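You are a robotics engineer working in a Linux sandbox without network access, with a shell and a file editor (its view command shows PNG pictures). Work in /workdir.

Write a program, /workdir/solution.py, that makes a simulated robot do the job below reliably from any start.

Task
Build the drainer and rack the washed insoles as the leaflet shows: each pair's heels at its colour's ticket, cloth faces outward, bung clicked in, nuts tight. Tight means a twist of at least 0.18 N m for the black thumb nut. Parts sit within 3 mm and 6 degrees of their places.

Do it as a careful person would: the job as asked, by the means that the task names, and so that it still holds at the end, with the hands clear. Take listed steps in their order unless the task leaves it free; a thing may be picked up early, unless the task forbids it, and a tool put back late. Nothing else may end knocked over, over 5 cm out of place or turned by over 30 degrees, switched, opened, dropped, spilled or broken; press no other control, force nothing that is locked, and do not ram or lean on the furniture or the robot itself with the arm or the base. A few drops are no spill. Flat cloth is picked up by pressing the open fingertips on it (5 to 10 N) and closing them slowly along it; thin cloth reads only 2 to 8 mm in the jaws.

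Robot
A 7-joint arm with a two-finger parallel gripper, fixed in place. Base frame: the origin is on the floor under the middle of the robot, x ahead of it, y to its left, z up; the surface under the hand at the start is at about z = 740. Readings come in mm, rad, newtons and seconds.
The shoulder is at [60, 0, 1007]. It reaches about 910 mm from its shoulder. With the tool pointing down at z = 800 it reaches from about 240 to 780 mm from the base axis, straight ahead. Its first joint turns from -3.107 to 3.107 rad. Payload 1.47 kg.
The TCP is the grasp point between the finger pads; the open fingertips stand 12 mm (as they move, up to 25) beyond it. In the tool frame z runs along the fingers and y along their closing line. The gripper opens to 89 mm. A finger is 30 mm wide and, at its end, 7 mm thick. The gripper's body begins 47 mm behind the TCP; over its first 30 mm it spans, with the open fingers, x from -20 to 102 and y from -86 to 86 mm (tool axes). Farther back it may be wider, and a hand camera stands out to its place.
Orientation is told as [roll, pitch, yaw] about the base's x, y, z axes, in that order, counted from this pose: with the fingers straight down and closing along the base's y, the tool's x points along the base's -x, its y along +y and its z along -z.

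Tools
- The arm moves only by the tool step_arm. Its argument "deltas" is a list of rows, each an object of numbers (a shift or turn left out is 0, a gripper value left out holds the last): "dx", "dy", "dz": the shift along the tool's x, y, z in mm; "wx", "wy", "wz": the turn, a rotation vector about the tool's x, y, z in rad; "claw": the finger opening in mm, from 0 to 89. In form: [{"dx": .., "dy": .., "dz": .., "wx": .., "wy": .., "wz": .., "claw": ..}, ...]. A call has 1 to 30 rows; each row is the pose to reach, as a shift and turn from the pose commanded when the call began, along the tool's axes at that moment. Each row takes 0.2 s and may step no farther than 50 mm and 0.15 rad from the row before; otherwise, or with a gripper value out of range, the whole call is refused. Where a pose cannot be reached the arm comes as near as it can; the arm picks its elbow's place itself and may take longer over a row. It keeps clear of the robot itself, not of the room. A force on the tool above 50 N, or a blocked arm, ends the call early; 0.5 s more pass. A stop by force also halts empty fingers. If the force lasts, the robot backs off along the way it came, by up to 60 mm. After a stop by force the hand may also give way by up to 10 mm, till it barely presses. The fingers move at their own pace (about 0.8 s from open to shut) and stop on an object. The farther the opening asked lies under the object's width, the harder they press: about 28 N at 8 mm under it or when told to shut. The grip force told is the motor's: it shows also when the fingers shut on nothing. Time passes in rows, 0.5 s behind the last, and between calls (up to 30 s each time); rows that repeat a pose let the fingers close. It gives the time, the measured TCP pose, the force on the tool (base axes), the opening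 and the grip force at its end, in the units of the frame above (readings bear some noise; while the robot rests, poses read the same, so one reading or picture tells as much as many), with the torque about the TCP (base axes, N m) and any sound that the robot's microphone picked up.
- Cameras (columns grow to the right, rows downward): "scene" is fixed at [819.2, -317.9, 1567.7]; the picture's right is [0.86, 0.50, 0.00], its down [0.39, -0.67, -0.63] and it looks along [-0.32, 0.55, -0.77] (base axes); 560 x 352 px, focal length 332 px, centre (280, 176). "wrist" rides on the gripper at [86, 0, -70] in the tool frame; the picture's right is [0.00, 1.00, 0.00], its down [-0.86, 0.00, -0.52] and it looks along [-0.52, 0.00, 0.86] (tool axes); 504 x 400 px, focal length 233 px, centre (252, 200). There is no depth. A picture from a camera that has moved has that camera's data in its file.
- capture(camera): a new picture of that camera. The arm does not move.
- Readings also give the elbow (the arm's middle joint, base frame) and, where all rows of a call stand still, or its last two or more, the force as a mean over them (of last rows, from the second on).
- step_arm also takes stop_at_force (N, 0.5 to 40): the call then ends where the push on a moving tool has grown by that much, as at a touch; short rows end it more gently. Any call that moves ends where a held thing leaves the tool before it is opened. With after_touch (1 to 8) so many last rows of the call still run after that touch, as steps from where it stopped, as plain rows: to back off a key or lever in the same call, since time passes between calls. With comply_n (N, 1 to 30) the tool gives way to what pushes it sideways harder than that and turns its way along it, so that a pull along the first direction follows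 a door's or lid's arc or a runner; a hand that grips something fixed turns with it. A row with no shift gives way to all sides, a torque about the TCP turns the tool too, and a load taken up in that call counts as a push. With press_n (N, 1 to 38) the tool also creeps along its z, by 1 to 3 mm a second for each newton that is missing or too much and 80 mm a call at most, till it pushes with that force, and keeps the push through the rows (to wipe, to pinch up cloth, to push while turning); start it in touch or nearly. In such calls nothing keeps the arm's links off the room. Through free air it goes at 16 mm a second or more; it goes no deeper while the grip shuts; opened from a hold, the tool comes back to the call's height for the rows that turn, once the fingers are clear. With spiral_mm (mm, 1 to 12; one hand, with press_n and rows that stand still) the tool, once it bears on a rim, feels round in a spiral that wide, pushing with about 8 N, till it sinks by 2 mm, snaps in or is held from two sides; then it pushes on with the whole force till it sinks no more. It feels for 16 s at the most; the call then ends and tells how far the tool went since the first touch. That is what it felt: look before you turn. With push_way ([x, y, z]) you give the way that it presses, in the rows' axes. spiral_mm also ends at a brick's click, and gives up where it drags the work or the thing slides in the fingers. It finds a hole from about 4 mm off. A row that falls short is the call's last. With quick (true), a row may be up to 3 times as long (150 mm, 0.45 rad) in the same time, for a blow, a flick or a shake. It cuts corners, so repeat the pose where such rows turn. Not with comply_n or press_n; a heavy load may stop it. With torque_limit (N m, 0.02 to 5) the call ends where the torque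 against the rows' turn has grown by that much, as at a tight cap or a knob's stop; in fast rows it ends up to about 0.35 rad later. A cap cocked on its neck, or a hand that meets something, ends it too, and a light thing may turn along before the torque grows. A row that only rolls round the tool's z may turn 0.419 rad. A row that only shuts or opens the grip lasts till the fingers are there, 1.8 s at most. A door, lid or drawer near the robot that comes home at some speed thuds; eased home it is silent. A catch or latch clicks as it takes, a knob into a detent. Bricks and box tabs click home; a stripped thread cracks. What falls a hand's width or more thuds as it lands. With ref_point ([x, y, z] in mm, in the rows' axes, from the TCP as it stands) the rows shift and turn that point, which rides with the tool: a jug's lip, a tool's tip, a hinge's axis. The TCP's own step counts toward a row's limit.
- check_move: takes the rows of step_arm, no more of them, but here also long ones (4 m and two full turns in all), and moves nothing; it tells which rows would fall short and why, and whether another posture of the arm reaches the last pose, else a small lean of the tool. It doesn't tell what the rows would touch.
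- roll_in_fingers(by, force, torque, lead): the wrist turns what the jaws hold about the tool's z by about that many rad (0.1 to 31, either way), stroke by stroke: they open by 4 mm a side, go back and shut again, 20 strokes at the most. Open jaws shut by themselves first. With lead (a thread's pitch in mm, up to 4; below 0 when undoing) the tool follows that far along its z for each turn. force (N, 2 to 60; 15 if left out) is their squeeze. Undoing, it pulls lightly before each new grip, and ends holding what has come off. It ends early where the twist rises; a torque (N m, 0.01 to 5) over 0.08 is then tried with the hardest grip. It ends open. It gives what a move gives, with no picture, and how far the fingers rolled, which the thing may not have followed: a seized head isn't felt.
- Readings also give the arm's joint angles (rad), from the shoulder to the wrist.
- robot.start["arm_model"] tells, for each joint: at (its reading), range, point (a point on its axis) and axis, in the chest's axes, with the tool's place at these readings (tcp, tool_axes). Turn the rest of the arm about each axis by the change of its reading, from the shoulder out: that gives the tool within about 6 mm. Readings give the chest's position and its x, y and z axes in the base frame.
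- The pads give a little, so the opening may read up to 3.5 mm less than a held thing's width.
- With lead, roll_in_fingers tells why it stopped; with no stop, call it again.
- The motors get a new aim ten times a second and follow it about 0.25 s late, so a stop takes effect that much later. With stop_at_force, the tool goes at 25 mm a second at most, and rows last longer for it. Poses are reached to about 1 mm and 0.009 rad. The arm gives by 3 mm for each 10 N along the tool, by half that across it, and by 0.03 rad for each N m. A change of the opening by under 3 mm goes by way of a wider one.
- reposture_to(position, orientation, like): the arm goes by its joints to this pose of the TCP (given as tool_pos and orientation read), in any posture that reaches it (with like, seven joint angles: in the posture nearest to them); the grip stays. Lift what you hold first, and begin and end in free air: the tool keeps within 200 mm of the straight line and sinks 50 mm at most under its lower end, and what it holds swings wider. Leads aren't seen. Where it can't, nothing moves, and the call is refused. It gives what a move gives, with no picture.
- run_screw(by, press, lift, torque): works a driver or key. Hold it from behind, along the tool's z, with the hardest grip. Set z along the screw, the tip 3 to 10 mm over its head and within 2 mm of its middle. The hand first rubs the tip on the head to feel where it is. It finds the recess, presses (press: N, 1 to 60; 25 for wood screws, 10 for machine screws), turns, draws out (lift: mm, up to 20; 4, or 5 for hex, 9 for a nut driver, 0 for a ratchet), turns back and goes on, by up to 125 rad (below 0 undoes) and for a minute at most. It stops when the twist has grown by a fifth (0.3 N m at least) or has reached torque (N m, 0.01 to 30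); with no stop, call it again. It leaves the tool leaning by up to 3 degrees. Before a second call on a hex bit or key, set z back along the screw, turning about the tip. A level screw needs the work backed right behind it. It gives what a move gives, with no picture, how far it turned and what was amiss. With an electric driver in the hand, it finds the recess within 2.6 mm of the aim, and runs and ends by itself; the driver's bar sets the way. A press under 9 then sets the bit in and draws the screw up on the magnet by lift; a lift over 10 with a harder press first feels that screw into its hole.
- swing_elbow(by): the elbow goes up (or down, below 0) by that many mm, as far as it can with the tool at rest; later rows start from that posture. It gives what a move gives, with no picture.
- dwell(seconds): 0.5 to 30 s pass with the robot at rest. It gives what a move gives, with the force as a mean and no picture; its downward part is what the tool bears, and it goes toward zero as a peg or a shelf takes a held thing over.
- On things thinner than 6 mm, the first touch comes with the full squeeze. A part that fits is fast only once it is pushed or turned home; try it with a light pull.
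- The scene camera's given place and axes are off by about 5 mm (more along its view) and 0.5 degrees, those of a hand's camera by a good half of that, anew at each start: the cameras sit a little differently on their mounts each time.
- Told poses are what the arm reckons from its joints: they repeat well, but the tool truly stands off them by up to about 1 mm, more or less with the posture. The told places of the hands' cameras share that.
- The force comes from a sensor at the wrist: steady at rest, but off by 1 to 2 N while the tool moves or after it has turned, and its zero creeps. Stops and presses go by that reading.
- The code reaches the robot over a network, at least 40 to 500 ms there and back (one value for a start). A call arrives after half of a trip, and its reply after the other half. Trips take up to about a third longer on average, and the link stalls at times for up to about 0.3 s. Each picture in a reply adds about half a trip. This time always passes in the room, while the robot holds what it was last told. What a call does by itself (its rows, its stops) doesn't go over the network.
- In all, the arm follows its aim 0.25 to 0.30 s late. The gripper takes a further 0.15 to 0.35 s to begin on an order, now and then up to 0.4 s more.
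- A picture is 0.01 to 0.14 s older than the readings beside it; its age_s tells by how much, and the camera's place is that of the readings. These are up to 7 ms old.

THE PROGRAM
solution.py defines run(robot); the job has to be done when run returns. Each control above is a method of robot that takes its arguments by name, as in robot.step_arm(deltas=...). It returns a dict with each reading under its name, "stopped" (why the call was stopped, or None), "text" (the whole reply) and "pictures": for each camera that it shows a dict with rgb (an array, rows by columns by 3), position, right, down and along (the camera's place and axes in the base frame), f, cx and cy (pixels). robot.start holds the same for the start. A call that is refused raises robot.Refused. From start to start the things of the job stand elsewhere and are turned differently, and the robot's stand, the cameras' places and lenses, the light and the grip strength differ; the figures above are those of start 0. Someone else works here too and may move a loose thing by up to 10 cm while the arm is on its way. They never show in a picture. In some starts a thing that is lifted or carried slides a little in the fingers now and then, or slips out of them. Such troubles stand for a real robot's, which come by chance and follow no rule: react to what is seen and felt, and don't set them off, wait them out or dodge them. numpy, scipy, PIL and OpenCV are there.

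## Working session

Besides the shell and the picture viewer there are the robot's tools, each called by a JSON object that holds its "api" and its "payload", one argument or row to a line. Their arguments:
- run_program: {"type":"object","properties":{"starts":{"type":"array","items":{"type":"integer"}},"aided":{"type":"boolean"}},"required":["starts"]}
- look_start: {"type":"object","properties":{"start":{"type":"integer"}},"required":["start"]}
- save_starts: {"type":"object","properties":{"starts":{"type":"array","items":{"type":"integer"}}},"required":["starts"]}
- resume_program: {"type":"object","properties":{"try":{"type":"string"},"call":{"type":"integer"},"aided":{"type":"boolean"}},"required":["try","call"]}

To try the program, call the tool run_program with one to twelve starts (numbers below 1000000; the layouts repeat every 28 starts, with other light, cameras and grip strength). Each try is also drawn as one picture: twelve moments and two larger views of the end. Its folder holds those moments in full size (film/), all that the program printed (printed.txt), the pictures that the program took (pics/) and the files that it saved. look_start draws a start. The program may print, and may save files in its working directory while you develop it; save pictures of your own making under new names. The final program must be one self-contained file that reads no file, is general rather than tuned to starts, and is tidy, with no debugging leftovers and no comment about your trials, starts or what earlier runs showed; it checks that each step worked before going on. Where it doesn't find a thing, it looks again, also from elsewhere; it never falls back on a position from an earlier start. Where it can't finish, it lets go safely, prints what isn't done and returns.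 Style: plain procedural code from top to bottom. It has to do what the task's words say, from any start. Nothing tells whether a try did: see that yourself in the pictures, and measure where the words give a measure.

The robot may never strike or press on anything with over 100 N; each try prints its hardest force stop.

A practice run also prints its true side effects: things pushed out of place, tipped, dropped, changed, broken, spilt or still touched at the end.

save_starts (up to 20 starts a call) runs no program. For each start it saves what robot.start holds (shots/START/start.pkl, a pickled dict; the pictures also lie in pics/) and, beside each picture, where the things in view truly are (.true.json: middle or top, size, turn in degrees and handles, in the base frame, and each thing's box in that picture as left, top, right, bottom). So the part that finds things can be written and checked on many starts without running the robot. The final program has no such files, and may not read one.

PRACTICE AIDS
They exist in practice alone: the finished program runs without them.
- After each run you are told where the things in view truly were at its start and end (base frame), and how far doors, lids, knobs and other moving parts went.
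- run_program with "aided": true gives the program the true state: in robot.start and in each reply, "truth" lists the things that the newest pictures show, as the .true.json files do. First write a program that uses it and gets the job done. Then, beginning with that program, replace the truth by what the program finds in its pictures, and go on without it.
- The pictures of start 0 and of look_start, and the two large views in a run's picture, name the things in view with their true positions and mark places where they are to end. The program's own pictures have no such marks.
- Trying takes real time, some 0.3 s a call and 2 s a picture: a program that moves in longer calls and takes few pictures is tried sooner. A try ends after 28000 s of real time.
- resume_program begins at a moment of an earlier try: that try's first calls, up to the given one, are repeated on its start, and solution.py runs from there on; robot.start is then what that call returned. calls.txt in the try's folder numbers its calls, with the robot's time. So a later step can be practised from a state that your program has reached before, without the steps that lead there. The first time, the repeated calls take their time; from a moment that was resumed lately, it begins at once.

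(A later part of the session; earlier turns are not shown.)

```bash
cd /workdir && cat src/b_models.py src/c_edges.py
```

```text
# ---------------------------------------------------------------- the things of the job

def pan_solids():
    rim = [(152, -119), (152, 144.6), (-152, 144.6), (-152, -119), (-149.5, -119), (-149.5, 142.2), (149.5, 142.2),
           (149.5, -119)]
    bracket = [(110.2, -11.6), (123.7, -11.6), (123.7, 11.6), (110.2, 11.6), (110.2, 7.9), (120, 7.9), (120, -7.9),
               (110.2, -7.9)]
    solids = [prism(rectangle(-151, 151, -142, 143), 0, FLOOR, 'steel'), prism(rim, 0, 18.2, 'steel'),
              prism(rectangle(-151.6, 151.6, -142.6, -119), 0, RAIL, 'steel'), *bored(13, 6.4, FLOOR, 15, 'steel')]
    solids += [prism(rectangle(x - 12.4, x + 12.4, SLOT_Y - 3.3, SLOT_Y + 3.3), RAIL, RAIL + 0.05, 'slot')
               for x in SLOTS]
    for side in (-1, 1):
        solids += [prism(circle(3.9, side * ROD_X), FLOOR, 149, 'steel'),
                   prism(circle(3.5, side * ROD_X), 149, ROD_TOP, 'steel')]
        solids += [prism([(side * x, y + row) for x, y in bracket], FLOOR, 28.8, 'black') for row in (-60, 60)]
    return solids


def comb_solids():
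    outline = [(119, 48), (119, 0), (-119, 0), (-119, 48)]
    for x in np.arange(-98, 99, 28):
        outline += [(x - 8, 48), (x - 4, 42), (x - 4, 14), (x + 4, 14), (x + 4, 42), (x + 8, 48)]
    return [prism(outline, -7, 7, 'white', axis=1)]


def tub_solids():
    corner = circle(17, 126, 107, 12)[:4]
    rim = np.vstack([corner, corner[::-1] * (-1, 1), -corner, corner[::-1] * (1, -1), corner[:1]])
    return [prism(np.vstack([rim, rim[::-1] * 0.97]), 0, 40, 'green'), prism(rim[:-1] * 0.97, 0, 8, 'green')]


def model(kind, colour=None):
    """A thing of the given kind, with its origin in the middle of its underside."""
    stands = dict(strip=(88, 16, 13.5), stand=(53.5, 22, 10), block=(21, 21, 13))
    colour = colour or dict(pan='steel', comb='white', tub='green', bung='red', nut='black', post='black',
                            handle='teal', leaflet='white').get(kind, 'wood')
    if kind in stands:
        x, y, z = stands[kind]
        solids = [prism(rectangle(-x, x, -y, y), 0, z, colour)]
    elif kind == 'bung':
        solids = [prism(circle(radius), low, high, colour) for radius, low, high in ((6, 0, 6), (11, 6, 9), (7.5, 9, 22))]
    elif kind == 'nut':
        solids = bored(13.5, 4, 0, 12.7, colour)
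    elif kind == 'post':
        solids = bored(9, 4.4, 0, 135, colour)
    elif kind == 'handle':
        solids = [prism(rectangle(-152, 152, -13, 13), 0, 12, colour)]
        solids += [prism(circle(4.4, x), 12, 12.05, 'hole') for x in (-ROD_X, ROD_X)]
    elif kind == 'ticket':
        solids = [prism(rectangle(-12, 12, -3, 3), 0, 40, colour)]
    elif kind == 'insole':
        solids = [prism(np.array(SOLE) * PAIRS[colour] / 258, -3, 3, colour, axis=1, caps='foam')]
    elif kind == 'leaflet':
        solids = [prism([(0, 0), (156, 271), (159, 269), (4, 0)], -218, 218, colour, axis=1)]
    else:
        solids = dict(pan=pan_solids, comb=comb_solids, tub=tub_solids)[kind]()
    item = thing(kind, solids, np.eye(4), colour=colour, base=None, turned=0.0)
    if kind == 'leaflet':
        item['points'] = lattice(range(0, 157, 6), range(-216, 217, 12), [0]) @ [[1, 0, 1.73], [0, 1, 0], [0, 0, 0]]
    return item


def lattice(xs, ys, zs):
    return np.array(list(itertools.product(xs, ys, zs)), float)


def marks_of(item, rest):
    """Groups of points of a resting thing where a colour should (weight above 0) or should not show."""
    kind, teeth = item['kind'], np.arange(-112, 113, 28)
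    if kind == 'pan':
        return [('black', 1.0, lattice((-120, 120), (-69, -60, -51, 51, 60, 69), [20])),
                ('black', -1.0, lattice((-120, -90, 90, 120), (-90, -30, 30, 90), [20])),
                ('steel', 0.5, lattice((-135, -45, 45, 135), (-100, -30, 30, 100), [20]))]
    if kind == 'comb' and rest[2, 2] > 0.9:
        return [('bright', 1.0, lattice(teeth, (-2, 2), [47])), ('bright', -0.6, lattice(teeth[1:] - 14, (-2, 2), [47])),
                ('bright', -0.2, lattice(teeth, (-13, 13), [47])), ('pale', 0.4, lattice(teeth[1:] - 14, [0], [47]))]
    if kind == 'comb':
        return [('bright', weight, apply(rest, lattice(xs, [7], zs))) for weight, xs, zs in
                ((1.0, teeth, (7, 20, 34)), (0.3, teeth[1:] - 14, [7]), (-0.8, teeth[1:] - 14, (20, 34)),
                 (-0.5, teeth, (-6, 54)))]
    if kind == 'tub':
        rows = np.arange(-98, 99, 28)
        return [('green', 1.0, lattice((-141, 141), rows, [38])), ('green', -0.5, lattice((-153, 153), rows, [38])),
                ('green', 0.5, lattice(rows, (-122, 122), [38])), ('green', -0.5, lattice(rows, (-140, 140), [38])),
                ('edge', 1.0, lattice(range(-90, 0, 20), rows, [65])),
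                ('edge', -1.0, lattice(range(-90, 0, 20), rows[1:] - 14, [65]))]
    if kind == 'leaflet':
        ink = [(50, y) for y in (20, 41, 62, -105, -126, -147)] + [(132, y) for y in range(-168, 169, 84)]
        paper = [(50, y) for y in (115, -30, -70, -180, -200)] + [(132, y) for y in range(-210, 211, 84)]
        return [('bright', weight, np.array([(up / 2, y, up * 0.866) for up, y in places]))
                for weight, places in ((-0.7, ink), (1.0, paper))]
    points = apply(rest, item['points'])
    height = points[:, 2].max() * (0.7 if kind in ('bung', 'insole') else 1.0)
    hull = cv2.approxPolyDP(cv2.convexHull(np.float32(points[:, :2])), 1.0, True)[:, 0]
    corners = np.c_[hull, np.full(len(hull), height)]
    sides = np.roll(corners, -1, 0) - corners
    rim = np.vstack([corners + part * sides for part in (0.2, 0.5, 0.8)])
    outward = np.tile(unit(np.cross(sides, (0, 0, 1))), (3, 1))
    colour = 'bright' if kind == 'comb' else item['colour']
    marks = [(colour, 1.0, rim - 3.5 * outward), (colour, -1.0, rim + 6 * outward)]
    if kind == 'stand':
        marks.append(('black', 0.5, lattice((-30, 30), [0], (70, 135))))
    return marks


# ---------------------------------------------------------------- fitting shapes to pictures

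def view_of(picture, tool, opening):
    """A picture of the wrist camera, with the hand that hides a part of it."""
    solids = [prism(rectangle(-40, 40, -60, 60), -150, -45, 'black')]
    for side in (-1, 1):
        inner, tip = side * (opening / 2 - 1), fingertip(opening)
        solids += [prism(rectangle(-17, 17, inner, inner + side * 19), -30, tip + 2, 'black'),
                   prism(rectangle(-21, 21, inner, inner + side * 50), -80, tip - 42, 'black')]
    return dict(hand=thing('hand', solids, tool), f=picture['f'], centre=np.array([picture['cx'], picture['cy']]) - 0.5,
                soft=cv2.GaussianBlur(np.float32(picture['rgb'] * STATE['gain']), (0, 0), 0.6))


def fingertip(opening):
    """How far the fingertips stand beyond the TCP."""
    return float(np.interp(opening, (20, 40, 60, 89), (25.5, 24.3, 21, 12.5)))


def camera_of(view):
    return view['hand']['pose'] @ STATE['mount']


def project(view, points):
    local = apply(inv(camera_of(view)), points)
    return local[..., :2] / np.maximum(local[..., 2:], 1.0) * view['f'] + view['centre']


def rays_of(view, pixels):
    flat = (np.asarray(pixels, float) - view['centre']) / view['f']
    return unit(np.c_[flat, np.ones(len(flat))]) @ camera_of(view)[:3, :3].T


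def sample(image, pixels, how=cv2.INTER_LINEAR):
    pixels = np.float32(pixels)
    return cv2.remap(image, pixels[..., 0], pixels[..., 1], how, borderMode=cv2.BORDER_REPLICATE)


def inside(view, pixels):
    """Whether pixels lie in the picture, above the rows where the wrist may show."""
    return np.all((pixels > 4) & (pixels < np.array(view['soft'].shape[1::-1]) - (5, 35)), -1)


def seen_edges(view, item):
    """The edge points of a thing that a view should show: place, picture normal and change of colour."""
    frame, eye = item['pose'], camera_of(view)[:3, 3]
    point, tangent, face1, face2 = item['edges'].transpose(1, 0, 2)
    to_eye = apply(inv(frame), eye) - point
    front1, front2 = np.sum(face1 * to_eye, 1) > 0, np.sum(face2 * to_eye, 1) > 0
    pixel = project(view, apply(frame, point))
    keep = inside(view, pixel) & ((front1 != front2) | (front1 & (np.sum(face1 * face2, 1) < 0.87)))
    point, tangent, pixel, distance = point[keep], tangent[keep], pixel[keep], norm(to_eye[keep], axis=1)
    along = unit(project(view, apply(frame, point + tangent)) - pixel)
    normal = np.c_[-along[:, 1], along[:, 0]]
    scene = [item] + others_than(item) + [view['hand']]
    depth, colour, owner = cast(scene, eye, rays_of(view, np.vstack([pixel + 0.8 * normal, pixel - 0.8 * normal])))
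    depth, colour, owner = depth.reshape(2, -1), colour.reshape(2, -1, 3), owner.reshape(2, -1)
    direct = cast(scene, eye, rays_of(view, pixel))[0]
    change = colour[0] - colour[1]
    keep = (direct > distance - 1.0) & (norm(change, axis=1) > 6) & (owner == 0).any(0)
    keep &= ~((owner > 0) & (depth < distance - 4)).any(0)
    keep &= (owner != len(scene) - 1).all(0) | (norm(change, axis=1) > 60)
    return point[keep], normal[keep], change[keep]


def edge_strength(view, pixel, normal, change, steps):
    """How much the picture looks like the expected edge at the given steps along each normal."""
    places = pixel[:, None] + steps[:, None] * normal[:, None]
    ahead = sample(view['soft'], places + 0.7 * normal[:, None], cv2.INTER_CUBIC)
    behind = sample(view['soft'], places - 0.7 * normal[:, None], cv2.INTER_CUBIC)
    known = norm(change, axis=1) > 105
    strength = np.where(known[:, None], np.sum((ahead - behind) * unit(change)[:, None], 2),
                        norm(ahead - behind, axis=2))
    return np.maximum(strength, 0) / (50 + (ahead + behind).mean((1, 2))[:, None] / 2)


def match_edges(view, frame, edges, reach):
    """For each edge point the step along its normal to the edge in the picture, and the trust in it."""
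    point, normal, change = edges
    steps = np.arange(-reach - 0.5, reach + 0.6, 0.5)
    strength = edge_strength(view, project(view, apply(frame, point)), normal, change, steps)
    left, middle, right = strength[:, :-2], strength[:, 1:-1], strength[:, 2:]
    peaks = np.where((middle >= left) & (middle > right), middle, 0)
    best = np.argmax(peaks ** 0.7 * np.exp(-(steps[1:-1] / reach) ** 2), 1)
    left, middle, right, peak = (a[np.arange(len(best)), best] for a in (left, middle, right, peaks))
    step = steps[best + 1] + 0.25 * np.clip((right - left) / np.maximum(2 * middle - left - right, 1e-6), -1, 1)
    return step, peak ** 2 / (peak ** 2 + 0.1 ** 2)


def edge_rows(view, frame, point, normal):
    """How each edge point moves along its normal with a twist of the thing and of the camera."""
    relative = inv(camera_of(view)) @ frame
    local = apply(relative, point)
    slope = np.c_[normal, -np.sum(normal * local[:, :2], 1) / local[:, 2]] * view['f'] / local[:, 2:]
    own = slope @ relative[:3, :3]
    return np.c_[own, np.cross(point, own)], -np.c_[slope, np.cross(local, slope)]


def fit(item, views, reaches, slack=ON_TABLE, axes=None, mount_slack=(1e-6,) * 6):
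    """Move a thing within its slack (and the camera on its mount) till its edges lie on those in the views."""
    axes = pose(*item['pose'][:3, 3]) if axes is None else axes
    local, mount = inv(axes) @ item['pose'], STATE['mount']
    if item['kind'] in ROUND:
        slack = np.r_[slack[:3], np.where(abs(local[:3, 2]) > 0.99, 1e-5, slack[3:])]
    stiffness, moved = 0.5 / np.r_[slack, mount_slack] ** 2, np.zeros(12)
    for reach in reaches:
        edges = [seen_edges(view, item) for view in views]
        for _ in range(2):
            matrix, vector = np.diag(stiffness), -stiffness * moved
            for view, (point, normal, change) in zip(views, edges):
                if len(point):
                    step, trust = match_edges(view, item['pose'], (point, normal, change), reach)
                    weight = trust / (1 + (3 * step / reach) ** 2) * np.where(norm(change, axis=1) > 105, 1, 0.25)
                    rows = np.hstack(edge_rows(view, item['pose'] @ inv(local), apply(local, point), normal))
                    matrix, vector = matrix + rows.T @ (rows * weight[:, None]), vector + rows.T @ (weight * step)
            moved += np.linalg.solve(matrix, vector)
            set_pose(item, axes @ twist(moved[:3], moved[3:6]) @ local)
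            STATE['mount'] = mount @ twist(moved[6:9], moved[9:])
    return agreement(item, views)


def agreement(item, views):
    """The share of a thing's expected edges that the views do show."""
    found, count = 0.0, 2
    for view in views:
        edges = seen_edges(view, item)
        if len(edges[0]):
            step, trust = match_edges(view, item['pose'], edges, 3)
            weight = np.clip(norm(edges[2], axis=1) / 105, 0.3, 1)
            found, count = found + np.sum(weight * trust * np.exp(-step ** 2)), count + weight.sum()
    return found / count
```

```bash
cd /workdir && cat src/d_find.py src/d_free.py
```

```text
# ---------------------------------------------------------------- finding things

def balance_colours(views):
    """Scale the camera's colours so that the table shows in its known colour."""
    pixels = []
    for view in views:
        below = camera_of(view)[:3, 3] * (1, 1, 0) + lattice(range(-90, 91, 6), range(-90, 91, 6), [STATE['table']])
        outward = 140 * unit((below.mean(0) - SHOULDER) * (1, 1, 0))
        pixels.append(sample(view['soft'], project(view, below + outward)[None])[0])
    pixels = np.log(np.vstack(pixels) + 1.0)
    pixels = pixels[pixels.mean(1) > np.percentile(pixels.mean(1), 80) - 0.3]
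    tints = pixels - pixels.mean(1, keepdims=True)
    alike = norm(tints[::10, None] - tints, axis=2) < 0.012
    common = alike.sum(1) > 0.4 * alike.sum(1).max()
    warmest = np.argmax(np.where(common, tints[::10, 0] - tints[::10, 2] + 0.04 * alike.mean(1) / alike.mean(1).max(), -9))
    STATE['gain'] = np.float32(COLOURS['table'] / np.exp(np.median(pixels[alike[warmest]], 0)))
    for view in views:
        view['soft'] *= STATE['gain']


def likeness(pixels, colour):
    """How much pixels look like a colour in any light, from 0 to 1; 'bright' runs from -1 to 1."""
    seen = np.log(pixels + np.float32(12))
    if colour == 'bright':
        return np.clip(2.5 * (seen[..., 2] - np.float32(np.log(COLOURS['table'][2] + 12))), -1, 0.6)
    if colour == 'edge':
        return np.max([likeness(pixels, pair) for pair in PAIRS], 0)
    known = np.log(np.float32(COLOURS['steel' if colour == 'pale' else colour]) + 12)
    light = (seen - known).mean(-1)
    tint = norm(seen - known - light[..., None], axis=-1)
    spread = dict(steel=0.06, pale=0.2, black=0.2).get(colour, 0.07 + 0.3 * float(norm(known - known.mean())))
    shade = np.maximum(light - 0.25, 0) + np.maximum(-light - (9 if colour == 'black' else 0.5), 0)
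    return np.exp(-(tint / spread) ** 2 - (shade / 0.3) ** 2)


def open_pixels(view, item):
    """1 where a view shows neither the hand nor another known thing, the pan aside."""
    mask = np.ones(view['soft'].shape[:2], np.float32)
    known = [other for other in others_than(item) if other['kind'] not in ('pan', 'block') and other['base'] is not item]
    for other in [view['hand']] + known:
        for solid in other['solids']:
            points = apply(other['pose'], solid['edges'][:, 0])
            points = points[apply(inv(camera_of(view)), points)[:, 2] > 15]
            if len(points):
                cv2.fillConvexPoly(mask, cv2.convexHull(np.int32(np.round(project(view, points)))), 0)
    return mask


def propose(item, views, rest, centre, span, count):
    """The poses within a square round the centre where the views show a resting thing's colours best."""
    marks = marks_of(item, rest)
    radius = max(norm(points[:, :2], axis=1).max() for _, _, points in marks)
    cell = 6.0 if item['kind'] == 'leaflet' else 3.0
    inner, pad = int(span / cell), int(radius / cell) + 2
    steps = np.arange(-inner - pad, inner + pad + 1) * cell
    ground = np.stack(np.broadcast_arrays(centre[0] + steps[:, None], centre[1] + steps, STATE['table']), -1)
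    masks, layers = [open_pixels(view, item) for view in views], {}
    for colour, height in {(colour, round(z)) for colour, _, points in marks for z in points[:, 2]}:
        total, seen = 0, 0.3
        for view, mask in zip(views, masks):
            pixels = project(view, ground + (0, 0, height))
            valid = sample(mask, pixels) * inside(view, pixels)
            total, seen = total + valid * sample(likeness(view['soft'], colour), pixels), seen + valid
        layers[colour, height] = cv2.GaussianBlur(total / seen, (0, 0), 0.6)
    size = 2 * inner + 1
    best, best_yaw = np.full((size, size), -9, np.float32), np.zeros((size, size))
    full = 2 * np.pi if item['kind'] in ('leaflet', 'insole', 'tub') or abs(rest[2, 2]) < 0.9 else np.pi
    for yaw in np.arange(0, full, 1.5 * cell / radius):
        score = np.zeros_like(best)
        for colour, weight, points in marks:
            for x, y, z in apply(pose(yaw=yaw), points):
                i, j = pad + round(x / cell), pad + round(y / cell)
                score += weight / len(points) * layers[colour, round(z)][i:i + size, j:j + size]
        best_yaw[score > best] = yaw
        best = np.maximum(best, score)
    found = []
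    for _ in range(count):
        i, j = np.unravel_index(best.argmax(), best.shape)
        found.append((best[i, j], pose(*ground[pad + i, pad + j], best_yaw[i, j])))
        cv2.circle(best, (int(j), int(i)), 6, -9, -1)
    return found


def best_views(item, views, count=4):
    shown = [len(seen_edges(view, item)[0]) / norm(camera_of(view)[:3, 3] - middle_of(item)) for view in views]
    return [views[i] for i in np.argsort(shown)[::-1][:count] if shown[i] > 0]


def rests_of(item):
    """The ways in which a thing may stand or lie, with its middle over the origin."""
    rests = [np.eye(4)]
    for angle in TIPS.get(item['kind'], ()):
        points = apply(twist(turn=(angle, 0, 0)), item['points'])
        rests.append(twist((0, -points[:, 1].mean(), -points[:, 2].min()), (angle, 0, 0)))
    return rests


def ground_at(point):
    """How high the floor of the pan or the tub lies over the table there."""
    inner = [abs(apply(inv(item['pose']), point)[:2]) < item['points'].max(0)[:2]
             for item in THINGS if item['kind'] in ('pan', 'tub')]
    return FLOOR * any(map(all, inner))


def count_teeth(comb, views):
    """Shift a comb by whole teeth to where the views show its ends."""
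    frame, scores = comb['pose'], {}
    for teeth in range(-3, 4):
        comb['pose'] = frame @ pose(28 * teeth)
        scores[teeth] = agreement(comb, views) - 0.015 * abs(teeth)
    comb['pose'] = frame @ pose(28 * max(scores, key=scores.get))


def search(item, views, centre, span):
    """Set a thing to the pose at which the views show it best, and tell how well they do."""
    tried, kind = [], item['kind']
    for rest in rests_of(item):
        turns = 2 if kind == 'pan' else 16 if kind == 'bung' and abs(rest[2, 2]) < 0.9 and span < 50 else 1
        proposals = propose(item, views, rest, centre, span, 4)
        for (score, frame), turn in itertools.product(proposals, range(turns)):
            if score >= proposals[0][0] - 0.2:
                frame = raised(frame, ground_at(frame[:3, 3]) * (kind in ENTRY))
                set_pose(item, frame @ pose(yaw=2 * np.pi * turn / turns) @ rest)
                edges = fit(item, best_views(item, views), (6, 4, 3, 2) if span < 50 else (3, 2))
                tried.append((score * edges, item['pose'], score, edges))
    tried.sort(key=lambda entry: -entry[0])
    STATE['tried'] = tried #DEV
    there = [entry for entry in tried if norm(entry[1][:2, 3] - tried[0][1][:2, 3]) < 35 and entry[0] >= tried[0][0] - 0.2]
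    set_pose(item, max(there, key=lambda entry: entry[3] + 0.2 * entry[2])[1])
    if kind == 'comb':
        count_teeth(item, best_views(item, views))
    return tried[0][0]


def colours_at(item, views, points):
    """The colours that the views show at those of a thing's points that nothing hides."""
    colours = [np.zeros((0, 3), np.float32)]
    for view in views:
        eye, places = camera_of(view)[:3, 3], apply(item['pose'], points)
        depth = cast([item, view['hand']] + others_than(item), eye, unit(places - eye))[0]
        shown = inside(view, project(view, places)) & (depth > norm(places - eye, axis=1) - 1)
        colours.append(sample(view['soft'], project(view, places)[None])[0][shown])
    return np.vstack(colours)


def sort_by_colour(kind, holder, places, colours, views):
    """Add the things that stand at the holder's places, each with the colour that shows there."""
    spots = lattice((-7, 0, 7), [0], [40])
    costs = np.zeros((len(places), len(colours), 2))
    for j, colour in enumerate(colours):
        item = model(kind, colour)
        if kind == 'insole':
            spots = item['points'][(item['points'][:, 2] > 50) & (item['points'][:, 1] > 2.9)] * (1, 0, 1)
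        for i, turn in itertools.product(range(len(places)), (0, 1)):
            item['pose'] = holder['pose'] @ places[i] @ pose(yaw=turn * np.pi)
            alike = likeness(colours_at(item, views, spots), colour)
            costs[i, j, turn] = -np.log(alike.sum() / (len(alike) + 1) + 1e-6)
    items = []
    for i, j in zip(*linear_sum_assignment(costs.min(2))):
        frame = holder['pose'] @ places[i] @ pose(yaw=costs[i, j].argmin() * np.pi)
        items.append(dict(model(kind, colours[j]), pose=frame, base=holder))
    THINGS.extend(items)
    STATE['costs'] = costs #DEV
    return items


def cloth_side(insole, views):
    """Above 0 where the cloth, which is darker and more coloured than the foam, faces along the insole's y."""
    faces = [colours_at(insole, views, lattice(range(45, 91, 9), [y], (54, 59, 64))) for y in (-3, 3)]
    if min(map(len, faces)) < 5:
        return 0.0
    darkest = [np.log(np.median(face, 0).min() + 12) for face in faces]
    return darkest[0] - darkest[1]


# ---------------------------------------------------------------- finding a fallen part in any pose

def clues_of(view, part):
    """For every other pixel: its colour, its likeness to the part, and how far off the part could show there."""
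    rows, columns = np.indices(view['soft'].shape[:2])[:, ::2, ::2]
    pixels, scene = np.c_[columns.ravel(), rows.ravel()], others_than(part) + [view['hand']]
    depth, _, owner = cast(scene, camera_of(view)[:3, 3], rays_of(view, pixels))
    misleading = [index for index, item in enumerate(scene) if item['kind'] == 'leaflet' or item.get('colour') == part['colour']]
    doubt = np.float32(np.isin(owner, misleading)).reshape(rows.shape)
    size = view['soft'].shape[1::-1]
    depth = cv2.resize(np.float32(depth * inside(view, pixels)).reshape(rows.shape), size, interpolation=cv2.INTER_NEAREST)
    doubt = cv2.resize(cv2.dilate(doubt, None), size)
    looks = dict(comb=['comb'], insole=[part['colour'], 'cream']).get(part['kind'], [part['colour']])
    alike = np.max([likeness(view['soft'], colour) for colour in looks], 0) * (1 - 0.7 * doubt)
    return np.dstack([np.log(view['soft'] + 30), alike, depth])


def outline_scores(part, frames, views, clues):
    """For many poses at once, how well the views show the part's colour just inside its outline and not outside."""
    edges = np.float32(part['edges'][np.random.default_rng(0).permutation(len(part['edges']))[:200]])
    point, face1, face2 = edges[:, 0], edges[:, 2], edges[:, 3]
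    total, count = 0, 0
    for view, clue in zip(views, clues):
        relative = np.float32(inv(camera_of(view)) @ frames)
        eyes = inv(relative)[:, :3, 3]
        which, edge = np.nonzero((eyes @ face1.T > np.sum(face1 * point, 1)) != (eyes @ face2.T > np.sum(face2 * point, 1)))
        sides = []
        for out in (-1.7, 2.2):
            local = (relative[:, :3, :3].reshape(-1, 3) @ (point + out * (face1 + face2)).T).reshape(len(frames), 3, -1)
            local = local[which, :, edge] + relative[which, :3, 3]
            pixel = local[:, :2] / np.maximum(local[:, 2:], 1) * view['f'] + view['centre'] + 0.5
            column, row = np.int32(np.clip(pixel, 0, np.array(clue.shape[1::-1]) - 1)).T
            sides.append(clue[row, column])
        inner, outer = sides
        shown = norm(local, axis=1) < inner[:, 4] + 5
        contrast = np.tanh(2.5 * norm(inner[:, :3] - outer[:, :3], axis=1))
        value = inner[:, 3] * (0.25 + 0.45 * contrast + 0.3 * (1 - outer[:, 3]))
        total = total + np.bincount(which, shown * value, len(frames))
        count = count + np.bincount(which, 0.5 + 0.5 * shown, len(frames))
    sunk = STATE['table'] - (frames[:, 2, :3] @ point.T).min(1) - frames[:, 2, 3]
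    return total / count - 0.02 * np.maximum(sunk - 1, 0)


def twists(shifts, turns):
    frames = np.tile(np.eye(4), (len(shifts), 1, 1))
    frames[:, :3, :3], frames[:, :3, 3] = Rotation.from_rotvec(turns).as_matrix(), shifts
    return frames


def first_guesses(part, views, clues, span, rng):
    """Poses at random that put a point of the part where all views show its colour, and some near its last pose."""
    centre = middle_of(part)
    spots = rng.uniform((*centre[:2] - span, STATE['table']), (*centre[:2] + span, STATE['table'] + ROD_TOP), (300000, 3))
    votes, voters = 0, 0.5
    for view, clue in zip(views, clues):
        alike, depth = sample(clue[..., 3:], project(view, spots).reshape(500, -1, 2)).reshape(-1, 2).T
        shown = norm(spots - camera_of(view)[:3, 3], axis=1) < depth
        votes, voters = votes + alike * shown, voters + 0.2 + 0.8 * shown
    chance = (votes / voters) ** 8 + 1e-12
    spots = spots[rng.choice(len(spots), 9000, p=chance / chance.sum())]
    tilts = rng.normal(0, 0.12, (9000, 3)) + np.outer(rng.choice((0, 0, 0, 0.5, 1, 1.57, 1.57, 2.1, 3.14), 9000), (1, 0, 0))
    frames = twists(spots, np.outer(rng.uniform(-np.pi, np.pi, 9000), (0, 0, 1))) @ twists(0 * spots, tilts * rng.choice((-1, 1), (9000, 1)))
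    frames[::3, :3, :3] = (twists(0 * spots[::3], rng.normal(0, (0.03, 0.03, 0.2), (3000, 3))) @ part['pose'] @ twists(0 * spots[::3], tilts[::3] * rng.choice((-1, 1), (3000, 1))))[:, :3, :3]
    return frames @ twists(-rng.choice(part['points'], 9000), 0 * spots)


def search_freely(part, views, span):
    """Set a part to the pose, upright or not, at which the views show it best, and tell how well they do."""
    rng, clues, middle = np.random.default_rng(len(views)), [clues_of(view, part) for view in views], pose(*bounds_of(part).mean(0))
    frames = np.vstack([[part['pose']], first_guesses(part, views, clues, span, rng)])
    scores = outline_scores(part, frames, views, clues)
    size = np.ptp(part['points'], axis=0)
    levers = np.sqrt(size @ size - size ** 2) / 2
    for step, count in zip(np.geomspace(4 + size.max() / 25, 0.7, 30), np.geomspace(300, 16, 30).astype(int)):
        frames = frames[np.argsort(-scores)[:count]]
        moves = rng.normal(0, step, (count, 12, 6)) * (rng.random((count, 12, 6)) < 0.5)
        moves[:, 0] = 0
        moves = moves.reshape(-1, 6)
        frames = np.repeat(frames, 12, 0) @ middle @ twists(moves[:, :3], moves[:, 3:] / levers) @ inv(middle)
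        scores = outline_scores(part, frames, views, clues)
        best = scores.reshape(count, 12).argmax(1) + 12 * np.arange(count)
        frames, scores = frames[best], scores[best]
    tried = []
    for index in np.argsort(-scores)[:6]:
        part['pose'] = frames[index]
        edges = fit(part, views, (4, 3, 2), FREELY, part['pose'] @ middle)
        tried.append((edges + outline_scores(part, part['pose'][None], views, clues)[0], edges, part['pose'], scores[index]))
    score, edges, part['pose'], _ = max(tried, key=lambda entry: entry[0])
    STATE['tried'] = tried #DEV
    return score - edges, edges
```

```bash
cd /workdir && cat src/e_arm.py src/f_plan.py
```

```text
# ---------------------------------------------------------------- moving the arm

def bearing_of(point):
    return np.arctan2(point[1] - SHOULDER[1], point[0] - SHOULDER[0])


def tool_at(point, heading, pitch=0.0):
    """The tool at a point, its camera toward the heading and its fingers pitched that way."""
    return pose(*point, heading) @ DOWN @ twist(turn=(0, pitch, 0))


def posture(tool):
    """For a tool pose with the elbow up: the joint angles, the arm's stretch and points along its outer links."""
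    axis = tool[:3, 2]
    flange = tool[:3, 3] - 246.8 * axis - SHOULDER
    forearm = unit(flange)
    for _ in range(8):
        link = unit(forearm - axis * (forearm @ axis))
        wrist = flange - 76 * link
        swing = np.arctan2(wrist[1], wrist[0])
        bend = np.arccos(np.clip((wrist @ wrist - 297.7 ** 2 - 351.2 ** 2) / (2 * 297.7 * 351.2), -1, 1))
        upper = np.arctan2(norm(wrist[:2]), wrist[2]) - np.arctan2(351.2 * np.sin(bend), 297.7 + 351.2 * np.cos(bend))
        outward, up = np.array([np.cos(swing), np.sin(swing), 0]), np.array([0, 0, 1.0])
        forearm = np.sin(upper + bend + 0.2225) * outward + np.cos(upper + bend + 0.2225) * up
    across, hinge = np.cross(up, outward), np.cross(link, axis)
    joints = [swing, upper - 0.1773, 0, bend + 0.3998, np.arctan2(np.cross(across, hinge) @ forearm, across @ hinge),
              np.arccos(np.clip(forearm @ axis, -1, 1)), np.arctan2(-hinge @ tool[:3, 0], link @ tool[:3, 0])]
    elbow = 297.7 * (np.sin(upper) * outward + np.cos(upper) * up)
    links = np.vstack([np.linspace(flange + 70 * axis, flange, 3), np.linspace(wrist, elbow, 7)]) + SHOULDER
    return np.array(joints), norm(wrist), links


def strain(tool):
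    """How awkward a tool pose is for the arm; infinite where it is out of reach."""
    joints, stretch, links = posture(tool)
    folded = norm((links[3] - SHOULDER)[:2]) < 95 or abs(joints[0] - bearing_of(tool[:3, 3])) > 1
    if not 140 < stretch < 641 or not 0.2 < joints[5] < 2.9 or abs(joints[6]) > 2.95 or folded:
        return np.inf
    return (max(stretch - 620, 0) / 25) ** 2 + 0.02 * abs(joints[6]) + 0.1 * abs(joints[4]) + max(tool[2, 2] + 0.5, 0)


def within_reach(tool):
    """The pose drawn toward the shoulder's axis as far as the arm's length asks."""
    inward = pose(*(-4 * unit((tool[:3, 3] - SHOULDER)[:2])))
    for _ in range(100):
        if posture(tool)[1] < 641:
            break
        tool = inward @ tool
    return tool


def note(reply):
    tool = twist(reply['tool_pos'], Rotation.from_euler('xyz', reply['orientation']).as_rotvec())
    STATE.update(tool=tool @ pose(yaw=np.pi) @ DOWN, opening=reply['gripper_width'], force=np.array(reply['ft_force']),
                 torque=np.array(reply['wrist_torque']), joints=np.array(reply['joint angles']))
    dev_note(reply) #DEV
    return reply


def line(start, goal, pace):
    """Poses in even steps of at most pace (mm) from the start to the goal."""
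    whole = inv(start) @ goal
    count = int(max(norm(whole[:3, 3]) / pace, norm(turn_of(whole)) / 0.14)) + 1
    return [start @ twist(whole[:3, 3] * part, turn_of(whole) * part) for part in np.arange(1, count + 1) / count]


def follow(path, claw=None, **options):
    """Run the tool through the poses and keep track of the pose commanded."""
    for first in range(0, len(path), 30):
        poses = path[first:first + 30]
        steps = [inv(STATE['aim']) @ frame for frame in poses]
        rows = [dict(zip(('dx', 'dy', 'dz', 'wx', 'wy', 'wz'), map(float, (*step[:3, 3], *turn_of(step)))),
                     **({} if claw is None else dict(claw=float(claw)))) for step in steps]
        reply = note(STATE['robot'].step_arm(deltas=rows, **options))
        STATE['aim'] = poses[-1].copy()
        lag = inv(STATE['aim']) @ STATE['tool']
        if reply['stopped'] or 'press_n' in options or norm(lag[:3, 3]) > 15:
            axis = STATE['tool'][:3, 2]
            STATE['aim'] = (STATE['tool'] if norm(turn_of(lag)) > 0.03 else STATE['aim']).copy()
            STATE['aim'][:3, 3] = STATE['tool'][:3, 3] - 0.15 * (STATE['force'] + axis * (STATE['force'] @ axis))
            break
    check_grip()
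    return reply


def check_grip():
    held = STATE['held']
    if held is not None and STATE['opening'] < 0.6 * STATE['width']:
        held['pose'], STATE['held'] = STATE['tool'] @ STATE['in_hand'], None
        raise RuntimeError('it slipped out of the fingers')


def move(goal, pace=45.0):
    """Move in a straight line through free air."""
    for _ in range(2):
        if follow(line(STATE['aim'], goal, pace))['stopped']:
            raise RuntimeError('a move was stopped')
        if norm(STATE['tool'][:3, 3] - goal[:3, 3]) < 3.5:
            return
        STATE['aim'] = STATE['tool']
    raise RuntimeError('a move fell short')


def feel(goal, force, pace=4.0):
    """Move toward the goal till the push grows by the force; tell whether it did."""
    return bool(follow(line(STATE['aim'], goal, pace), stop_at_force=force)['stopped'])


def settle(goal, points, tolerance=0.5):
    """Trim the pose till the given points (tool frame) stand over their goals."""
    for _ in range(4):
        error = apply(goal, points) - apply(STATE['tool'], points)
        dev('  settle', error.ravel()) #DEV
        if norm(error[:, :2], axis=1).max() < tolerance and abs(error[:, 2]).max() < 1:
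            break
        lag = inv(STATE['tool']) @ goal
        follow([STATE['aim'] @ twist(0.8 * lag[:3, 3], 0.8 * turn_of(lag))])


def set_claw(opening):
    follow([STATE['aim']], claw=np.clip(opening, 0, 89))


def tool_of(joints):
    """The tool's pose at the given joint angles."""
    arm, frame = STATE['arm'], pose(z=SHOULDER[2])
    for angle, at, point, axis in zip(joints, arm['at'], np.array(arm['point']), np.array(arm['axis'])):
        frame = frame @ twist(point, unit(axis) * (angle - at)) @ pose(*-point)
    return frame @ twist(arm['tcp'], turn_of(np.array(arm['tool_axes']).T))


def clearance(tool, obstacles):
    """How near the hand, the forearm and what is held come to the obstacles and the table."""
    held, links = STATE['held'], posture(tool)[2]
    high = obstacles[obstacles[:, 2] > links[:, 2].min() - 80]
    room = [gaps(hand_boxes(STATE['opening']), apply(inv(tool), obstacles)).min(),
            lowest_of(tool, STATE['opening']).min() - STATE['table'],
            norm(links[:, None] - high, axis=2).min(initial=999) - 45]
    if held is not None:
        frame = tool @ STATE['in_hand']
        room += [gaps(bounds_of(held)[None], apply(inv(frame), obstacles))[0],
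                 apply(frame, held['points'])[:, 2].min() - STATE['table'] - 15]
    return min(room)


def swing_to(goal, splits=3):
    """Go by the joints, with the elbow up; a swing that is refused or would pass near something goes in two."""
    robot, joints, obstacles = STATE['robot'], posture(goal)[0], obstacles_for(STATE['held'])
    between = [tool_of(angles) for angles in np.linspace(STATE['joints'], joints, 17)]
    room = [clearance(frame, obstacles) for frame in between]
    if not splits or min(room) > min(28, room[0] - 5, room[-1] - 5):
        angles = Rotation.from_matrix((goal @ DOWN @ pose(yaw=np.pi))[:3, :3]).as_euler('xyz')
        try:
            reply = note(robot.reposture_to(position=goal[:3, 3].tolist(), orientation=angles.tolist(),
                                            like=joints.tolist()))
            STATE['aim'] = STATE['tool'] if reply['stopped'] else goal
            check_grip()
            if reply['stopped']:
                raise RuntimeError(f"a swing was stopped ({reply['stopped']})")
            return
        except robot.Refused:
            dev('  refused', splits, STATE['joints'], joints) #DEV
            if not splits:
                move(goal)
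                return
    dev('  split', min(room)) #DEV
    level = (between[0][2, 3] + between[-1][2, 3]) / 2
    swing_to(within_reach(raised(between[8], max(level - between[8][2, 3], 0) + 12 * splits)), splits - 1)
    swing_to(goal, splits - 1)


def way_up(tool, hang):
    """Poses from the tool's up to where something that hangs so far below it clears the rods and a comb on end."""
    tops = [STATE['table'] + ROD_TOP] + [item['pose'][2, 3] + 120 for item in others_than(STATE['held']) if on_end(item)]
    rise = max(max(tops) + 40 + hang - tool[2, 3], 0)
    return [within_reach(raised(tool, height)) for height in np.linspace(0, rise, int(np.ceil(rise / 36)) + 1)]


def hang_of(tool):
    """How far the hand and what it holds reach below the TCP."""
    lowest = lowest_of(tool, 20).min() - 5
    if STATE['held'] is not None:
        lowest = min(lowest, apply(tool @ STATE['in_hand'], STATE['held']['points'])[:, 2].min())
    return tool[2, 3] - lowest


def climb():
    path = way_up(STATE['aim'], hang_of(STATE['aim']))[1:]
    if path and follow(path)['stopped']:
        raise RuntimeError('the way up was stopped')


def lowest_clear(tool, obstacles):
    """The least height at which the loaded tool has room there."""
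    height = STATE['table'] + hang_of(tool) + 320
    for step in (160, 80, 40, 20, 10, 5):
        if clearance(within_reach(raised(tool, height - step - tool[2, 3])), obstacles) > 24:
            height -= step
    return height


def inland(point):
    """How far a point lies within the part of the table that the things were found on."""
    return cv2.pointPolygonTest(STATE['spread'], (float(point[0]), float(point[1])), True)


def carry(goal):
    """Bring the held part to the goal, round what is tall and low over the rest; tell whether it got there."""
    start, joints, obstacles, routes = STATE['aim'], posture(goal)[0], obstacles_for(STATE['held']), []
    count = int(max(norm((goal - start)[:2, 3]) / 25, abs(joints - STATE['joints']).max() / 0.12)) + 2
    arc = [start] + [tool_of(angles) for angles in np.linspace(STATE['joints'], joints, count)[1:-1]] + [goal]
    for bulge in (0, 60, -60, 120, -120)[:1 + 2 * (count // 7)]:
        way = [pose(*out * unit((frame[:3, 3] - SHOULDER)[:2])) @ frame
               for frame, out in zip(arc, bulge * np.sin(np.linspace(0, np.pi, count)))]
        if not bulge or all(inland(frame[:3, 3]) > 40 and strain(frame) < 1 for frame in way[2:-2]):
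            heights = maximum_filter1d([lowest_clear(frame, obstacles) for frame in way], 3)
            heights = np.minimum(np.maximum.accumulate(heights), np.maximum.accumulate(heights[::-1])[::-1])
            routes.append((heights.mean() + abs(bulge) / 10,
                           [within_reach(raised(frame, z - frame[2, 3])) for frame, z in zip(way, heights)]))
    way = [start] + min(routes, key=lambda route: route[0])[1] + [goal]
    path = [frame for here, there in zip(way, way[1:]) for frame in line(here, there, 32)]
    dev('  carry', len(path), np.int32([r[0] - STATE['table'] for r in routes]), np.int32([f[2, 3] - STATE['table'] for f in way])[::3]); path = dev_carry(path) #DEV
    if follow(path)['stopped']:
        raise RuntimeError('the way was stopped')
    dev('  settle carried', STATE['joints'] - joints) #DEV
    return norm((STATE['tool'] - goal)[:3, 3]) < 4 and abs(STATE['joints'] - joints).max() < 0.8


def travel(goal):
    """Go to the goal; the empty hand goes up, over everything and down."""
    if STATE['held'] is not None and carry(goal):
        return
    climb()
    path = way_up(goal, hang_of(goal))[::-1]
    swing_to(path[0])
    if path[1:] and follow(path[1:])['stopped']:
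        raise RuntimeError('the way down was stopped')


def look():
    note(STATE['robot'].dwell(seconds=0.5))
    check_grip()
    picture = STATE['robot'].capture(camera='wrist')['pictures']['wrist']
    if STATE['held'] is not None:
        STATE['held']['pose'] = STATE['tool'] @ STATE['in_hand']
    dev_look() #DEV
    return view_of(picture, STATE['tool'], STATE['opening'])


def look_from(tool):
    travel(within_reach(tool))
    return look()


# ---------------------------------------------------------------- choosing grips

def hand_boxes(opening):
    """The hand as boxes in the tool frame (least and greatest corner): four for the fingers, two for their links."""
    half, tip = opening / 2, fingertip(opening)
    boxes = [[(-wide, side * half, low), (wide, side * (half + thick), high)] for wide, thick, low, high in
             ((15, 9, tip - 24, tip), (15, 14, tip - 45, tip - 24), (20, 42, -100, tip - 45)) for side in (-1, 1)]
    boxes += [[(-38, -52, -150), (38, 52, -47)], [(-58, -52, -125), (-35, 52, -72)],
              [(35, -24, -150), (99, 24, -58)], [(35, -24, -150), (114, 24, -76)]]
    return np.sort(np.array(boxes, float), 1)


def gaps(boxes, points):
    """For each box how near the points come to it; below 0 where one is inside."""
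    outside = np.maximum(boxes[:, None, 0] - points, points - boxes[:, None, 1])
    return (norm(np.maximum(outside, 0), axis=2) + np.minimum(outside.max(2), 0)).min(1, initial=99)


def obstacles_for(part):
    """Points on all the other things, on the pegs of the posts' stand and on the robot's own foot."""
    foot = [np.c_[circle(75, *SHOULDER[:2]), np.full(20, z)] for z in np.arange(STATE['table'], SHOULDER[2] + 60, 20)]
    pegs = [apply(item['pose'], lattice((-33, -27, 27, 33), (-3, 3), range(10, 56, 9)))
            for item in THINGS if item['kind'] == 'stand']
    return np.vstack(foot + pegs + [apply(item['pose'], item['points']) for item in others_than(part)])


def lowest_of(tool, opening):
    """The height of the lowest corner of each of the hand's boxes."""
    return tool[2, 3] + (hand_boxes(opening) * tool[2, :3]).min(1).sum(1)


def crowding(tool, opening, obstacles):
    """A cost for how near the hand and arm come to the obstacles and the table; infinite where they would touch."""
    boxes, local = hand_boxes(opening), apply(inv(tool), obstacles)
    near = gaps(boxes, local[np.all((local > (-80, -110, -170)) & (local < (140, 110, 45)), 1)])
    lowest = lowest_of(tool, opening) - STATE['table']
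    links = posture(tool)[2]
    high = obstacles[obstacles[:, 2] > links[:, 2].min() - 80]
    body = min(near[4:].min(), lowest[4:].min() - FLOOR, links[:, 2].min() - STATE['table'] - 58,
               norm(links[:, None] - high, axis=2).min(initial=999) - 58)
    if near[:4].min() < 0.5 or lowest[:4].min() < 0.5 or body < 4:
        return np.inf
    return 0.1 * max(4 - near[:4].min(), 0) + 0.3 * max(2 - lowest[:4].min(), 0) + 0.06 * max(16 - body, 0)


def visit_cost(tool, opening, obstacles, height):
    """The cost of a tool pose and of the way to it from above, which is straight up to the given height."""
    if lowest_of(tool, opening).min() < STATE['table']:
        return np.inf
    cost, worst = strain(tool) + strain(raised(tool, height)), 0
    for frame in way_up(tool, 100) + [raised(tool, 16)] if cost < np.inf else []:
        worst = max(worst, crowding(frame, opening, obstacles) if strain(frame) < np.inf else np.inf)
        if worst == np.inf:
            break
    return cost + worst


def grip_at(x, low, heading, pitch, corner, width):
    """The tool with its fingertips down to the given height; pitched, they meet the part toward their lower corner."""
    corner *= np.clip(pitch / 0.4, -1, 1)
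    place = (x, 0, low + (15 - abs(corner)) * abs(np.sin(pitch)))
    return tool_at(place, heading, pitch) @ pose(corner, 0, -fingertip(width))


def grips_of(part):
    """Ways to hold a part, cheapest first: cost, the tool's pose in the part's frame, and the width gripped."""
    kind = part['kind']
    if kind == 'insole':
        top = np.array(SOLE[4:19]) * PAIRS[part['colour']] / 258
        spots = [(abs(x - 30) / 150, x, np.interp(x, *top.T) - 24, 0, 6) for x in (-75, -45, -15, 30, 45, 60, 75)]
    elif kind in ROUND:
        low, width = dict(bung=(10.5, 15), nut=(2.5, 27), post=(104, 18))[kind]
        spots = [(0, 0, low, yaw, width) for yaw in np.arange(12) * np.pi / 12]
    else:
        spots = dict(comb=[(abs(x) / 60, x, 22, 0, 14) for x in range(-112, 113, 28)],
                     handle=[(abs(x) / 60, x, 2, 0, 26) for x in range(-60, 61, 30)],
                     ticket=[(0, 0, 19, 0, 6), (1, 0, 19, np.pi / 2, 24)])[kind]
    pitches = 0.14 * (np.arange(-2, 6) if kind in HALF_SPAN else np.arange(-6, 8))
    grips = [(cost + 1.5 * abs(pitch), grip_at(x, low, yaw + flip, pitch, 0 if kind == 'insole' else 7, width), width)
             for cost, x, low, yaw, width in spots for flip in (0, np.pi) for pitch in pitches]
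    return sorted(grips, key=lambda grip: grip[0])


def fallen_grips(part):
    """Ways to hold a fallen part that leave room to turn it up: a comb by its edges, others by a corner of the pads."""
    if part['kind'] == 'comb':
        return [(abs(x) / 30 + abs(pitch - 0.56), twist((0, 0, 24), (-np.pi / 2, 0, 0)) @ grip_at(x, -5, flip, pitch, 7, 48), 48)
                for x in (0, -28, 28) for flip in (0, np.pi) for pitch in np.arange(5) * 0.14]
    z, corner, depth, width = dict(bung=(7.5, 7, 3, 22), post=(115, 10, 4.5, 18), ticket=(30, 13.5, 1.2, 24))[part['kind']]
    return [(1, tool_at((0, 0, z), heading, pitch) @ pose(side * corner, 0, depth - fingertip(width)), width)
            for heading in (-np.pi / 2, np.pi / 2) for side in (-1, 1) for pitch in np.arange(-44, 45) * 0.07]


def turns_of(part):
    """The ways in which a part may be turned as it goes into its seat; an insole may only lean a little."""
    if part['kind'] == 'insole':
        return [twist((0, 14 * lean, 0), (lean, 0, 0)) for lean in (0, -0.035, 0.035)]
    count = 24 if part['kind'] in ROUND else 2
    return [pose(yaw=2 * np.pi * i / count) for i in range(count)]


def leaned(grip, lean, width):
    """The grip leaned sideways about its fingertips, which reaches farther."""
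    tips = pose(z=fingertip(width))
    return raised(grip @ tips @ twist(turn=(lean, 0, 0)) @ inv(tips), (width / 2 + 6) * abs(lean))


def choose_grip(part, grips, targets, height, leans=(0,)):
    """The cheapest way to hold a part that serves both where it is and at one of the targets, or None."""
    obstacles, least, plan, arrivals = obstacles_for(part), np.inf, None, {}
    for lean, (cost, grip, width) in itertools.product(leans, grips):
        cost += 10 * abs(lean)
        if cost >= least or abs((part['pose'] @ grip)[2, 1]) > 0.14:
            continue
        tool, lift = part['pose'] @ leaned(grip, lean, width), FREEING.get(part['kind'], 20)
        taking, opening = min((visit_cost(tool, width + play, obstacles, lift) - play / 200, width + play)
                              for play in (10, 20))
        for target in targets if cost + taking < least else ():
            key = tuple(np.round(target @ grip, 2).ravel())
            if key not in arrivals:
                slant = abs((target @ grip)[2, 1])
                arrivals[key] = 40 * slant + (visit_cost(target @ grip, width + 10, obstacles, height)
                                              if slant < 0.1 else np.inf)
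            if cost + taking + arrivals[key] < least:
                least = cost + taking + arrivals[key]
                plan = dict(grip=grip, lean=lean, width=width, opening=opening, target=target)
    dev(' plan', least, plan and (plan['grip'][:3, 3], np.arcsin(plan['grip'][2, 0]), plan['lean'])) #DEV
    return plan


def spins_for(part, rest):
    """The turns about the upright with which a part at rest takes up about the same room."""
    count = 2 if np.ptp(apply(rest, part['points'])[:, :2], axis=0).max() > 60 else 8
    return [pose(yaw=2 * np.pi * i / count) for i in range(count)]


def free_spots(part, rest):
    """Poses for a part at rest on the bare table, spread out between the other things, the roomiest first."""
    obstacles, points, spots, spread = obstacles_for(part), apply(rest, part['points']), [], []
    bounds = np.array([[(*points.min(0)[:2], -9), (*points.max(0)[:2], 999)]])
    corners = lattice(*bounds[0].T[:2], [0])
    for radius, bearing, yaw in lattice(range(360, 641, 40), STATE['ahead'] + np.arange(-1.2, 1.2, 0.05), np.arange(6)):
        frame = pose(*SHOULDER[:2], STATE['table'], bearing) @ pose(radius, yaw=yaw * np.pi / 6)
        if min(map(inland, apply(frame, corners))) > 5 and not ground_at(frame[:3, 3]):
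            room = gaps(bounds, apply(inv(frame), obstacles))[0]
            if room > 14:
                spots.append((min(room, 60) - norm(frame[:2, 3] - part['pose'][:2, 3]) / 30, frame))
    for _, frame in sorted(spots, key=lambda spot: -spot[0]):
        if len(spread) < 8 and all(norm(frame[:3, 3] - other[:3, 3]) > 50 for other in spread):
            spread.append(frame)
    return [frame @ turn @ rest for frame in spread for turn in spins_for(part, rest)]
```

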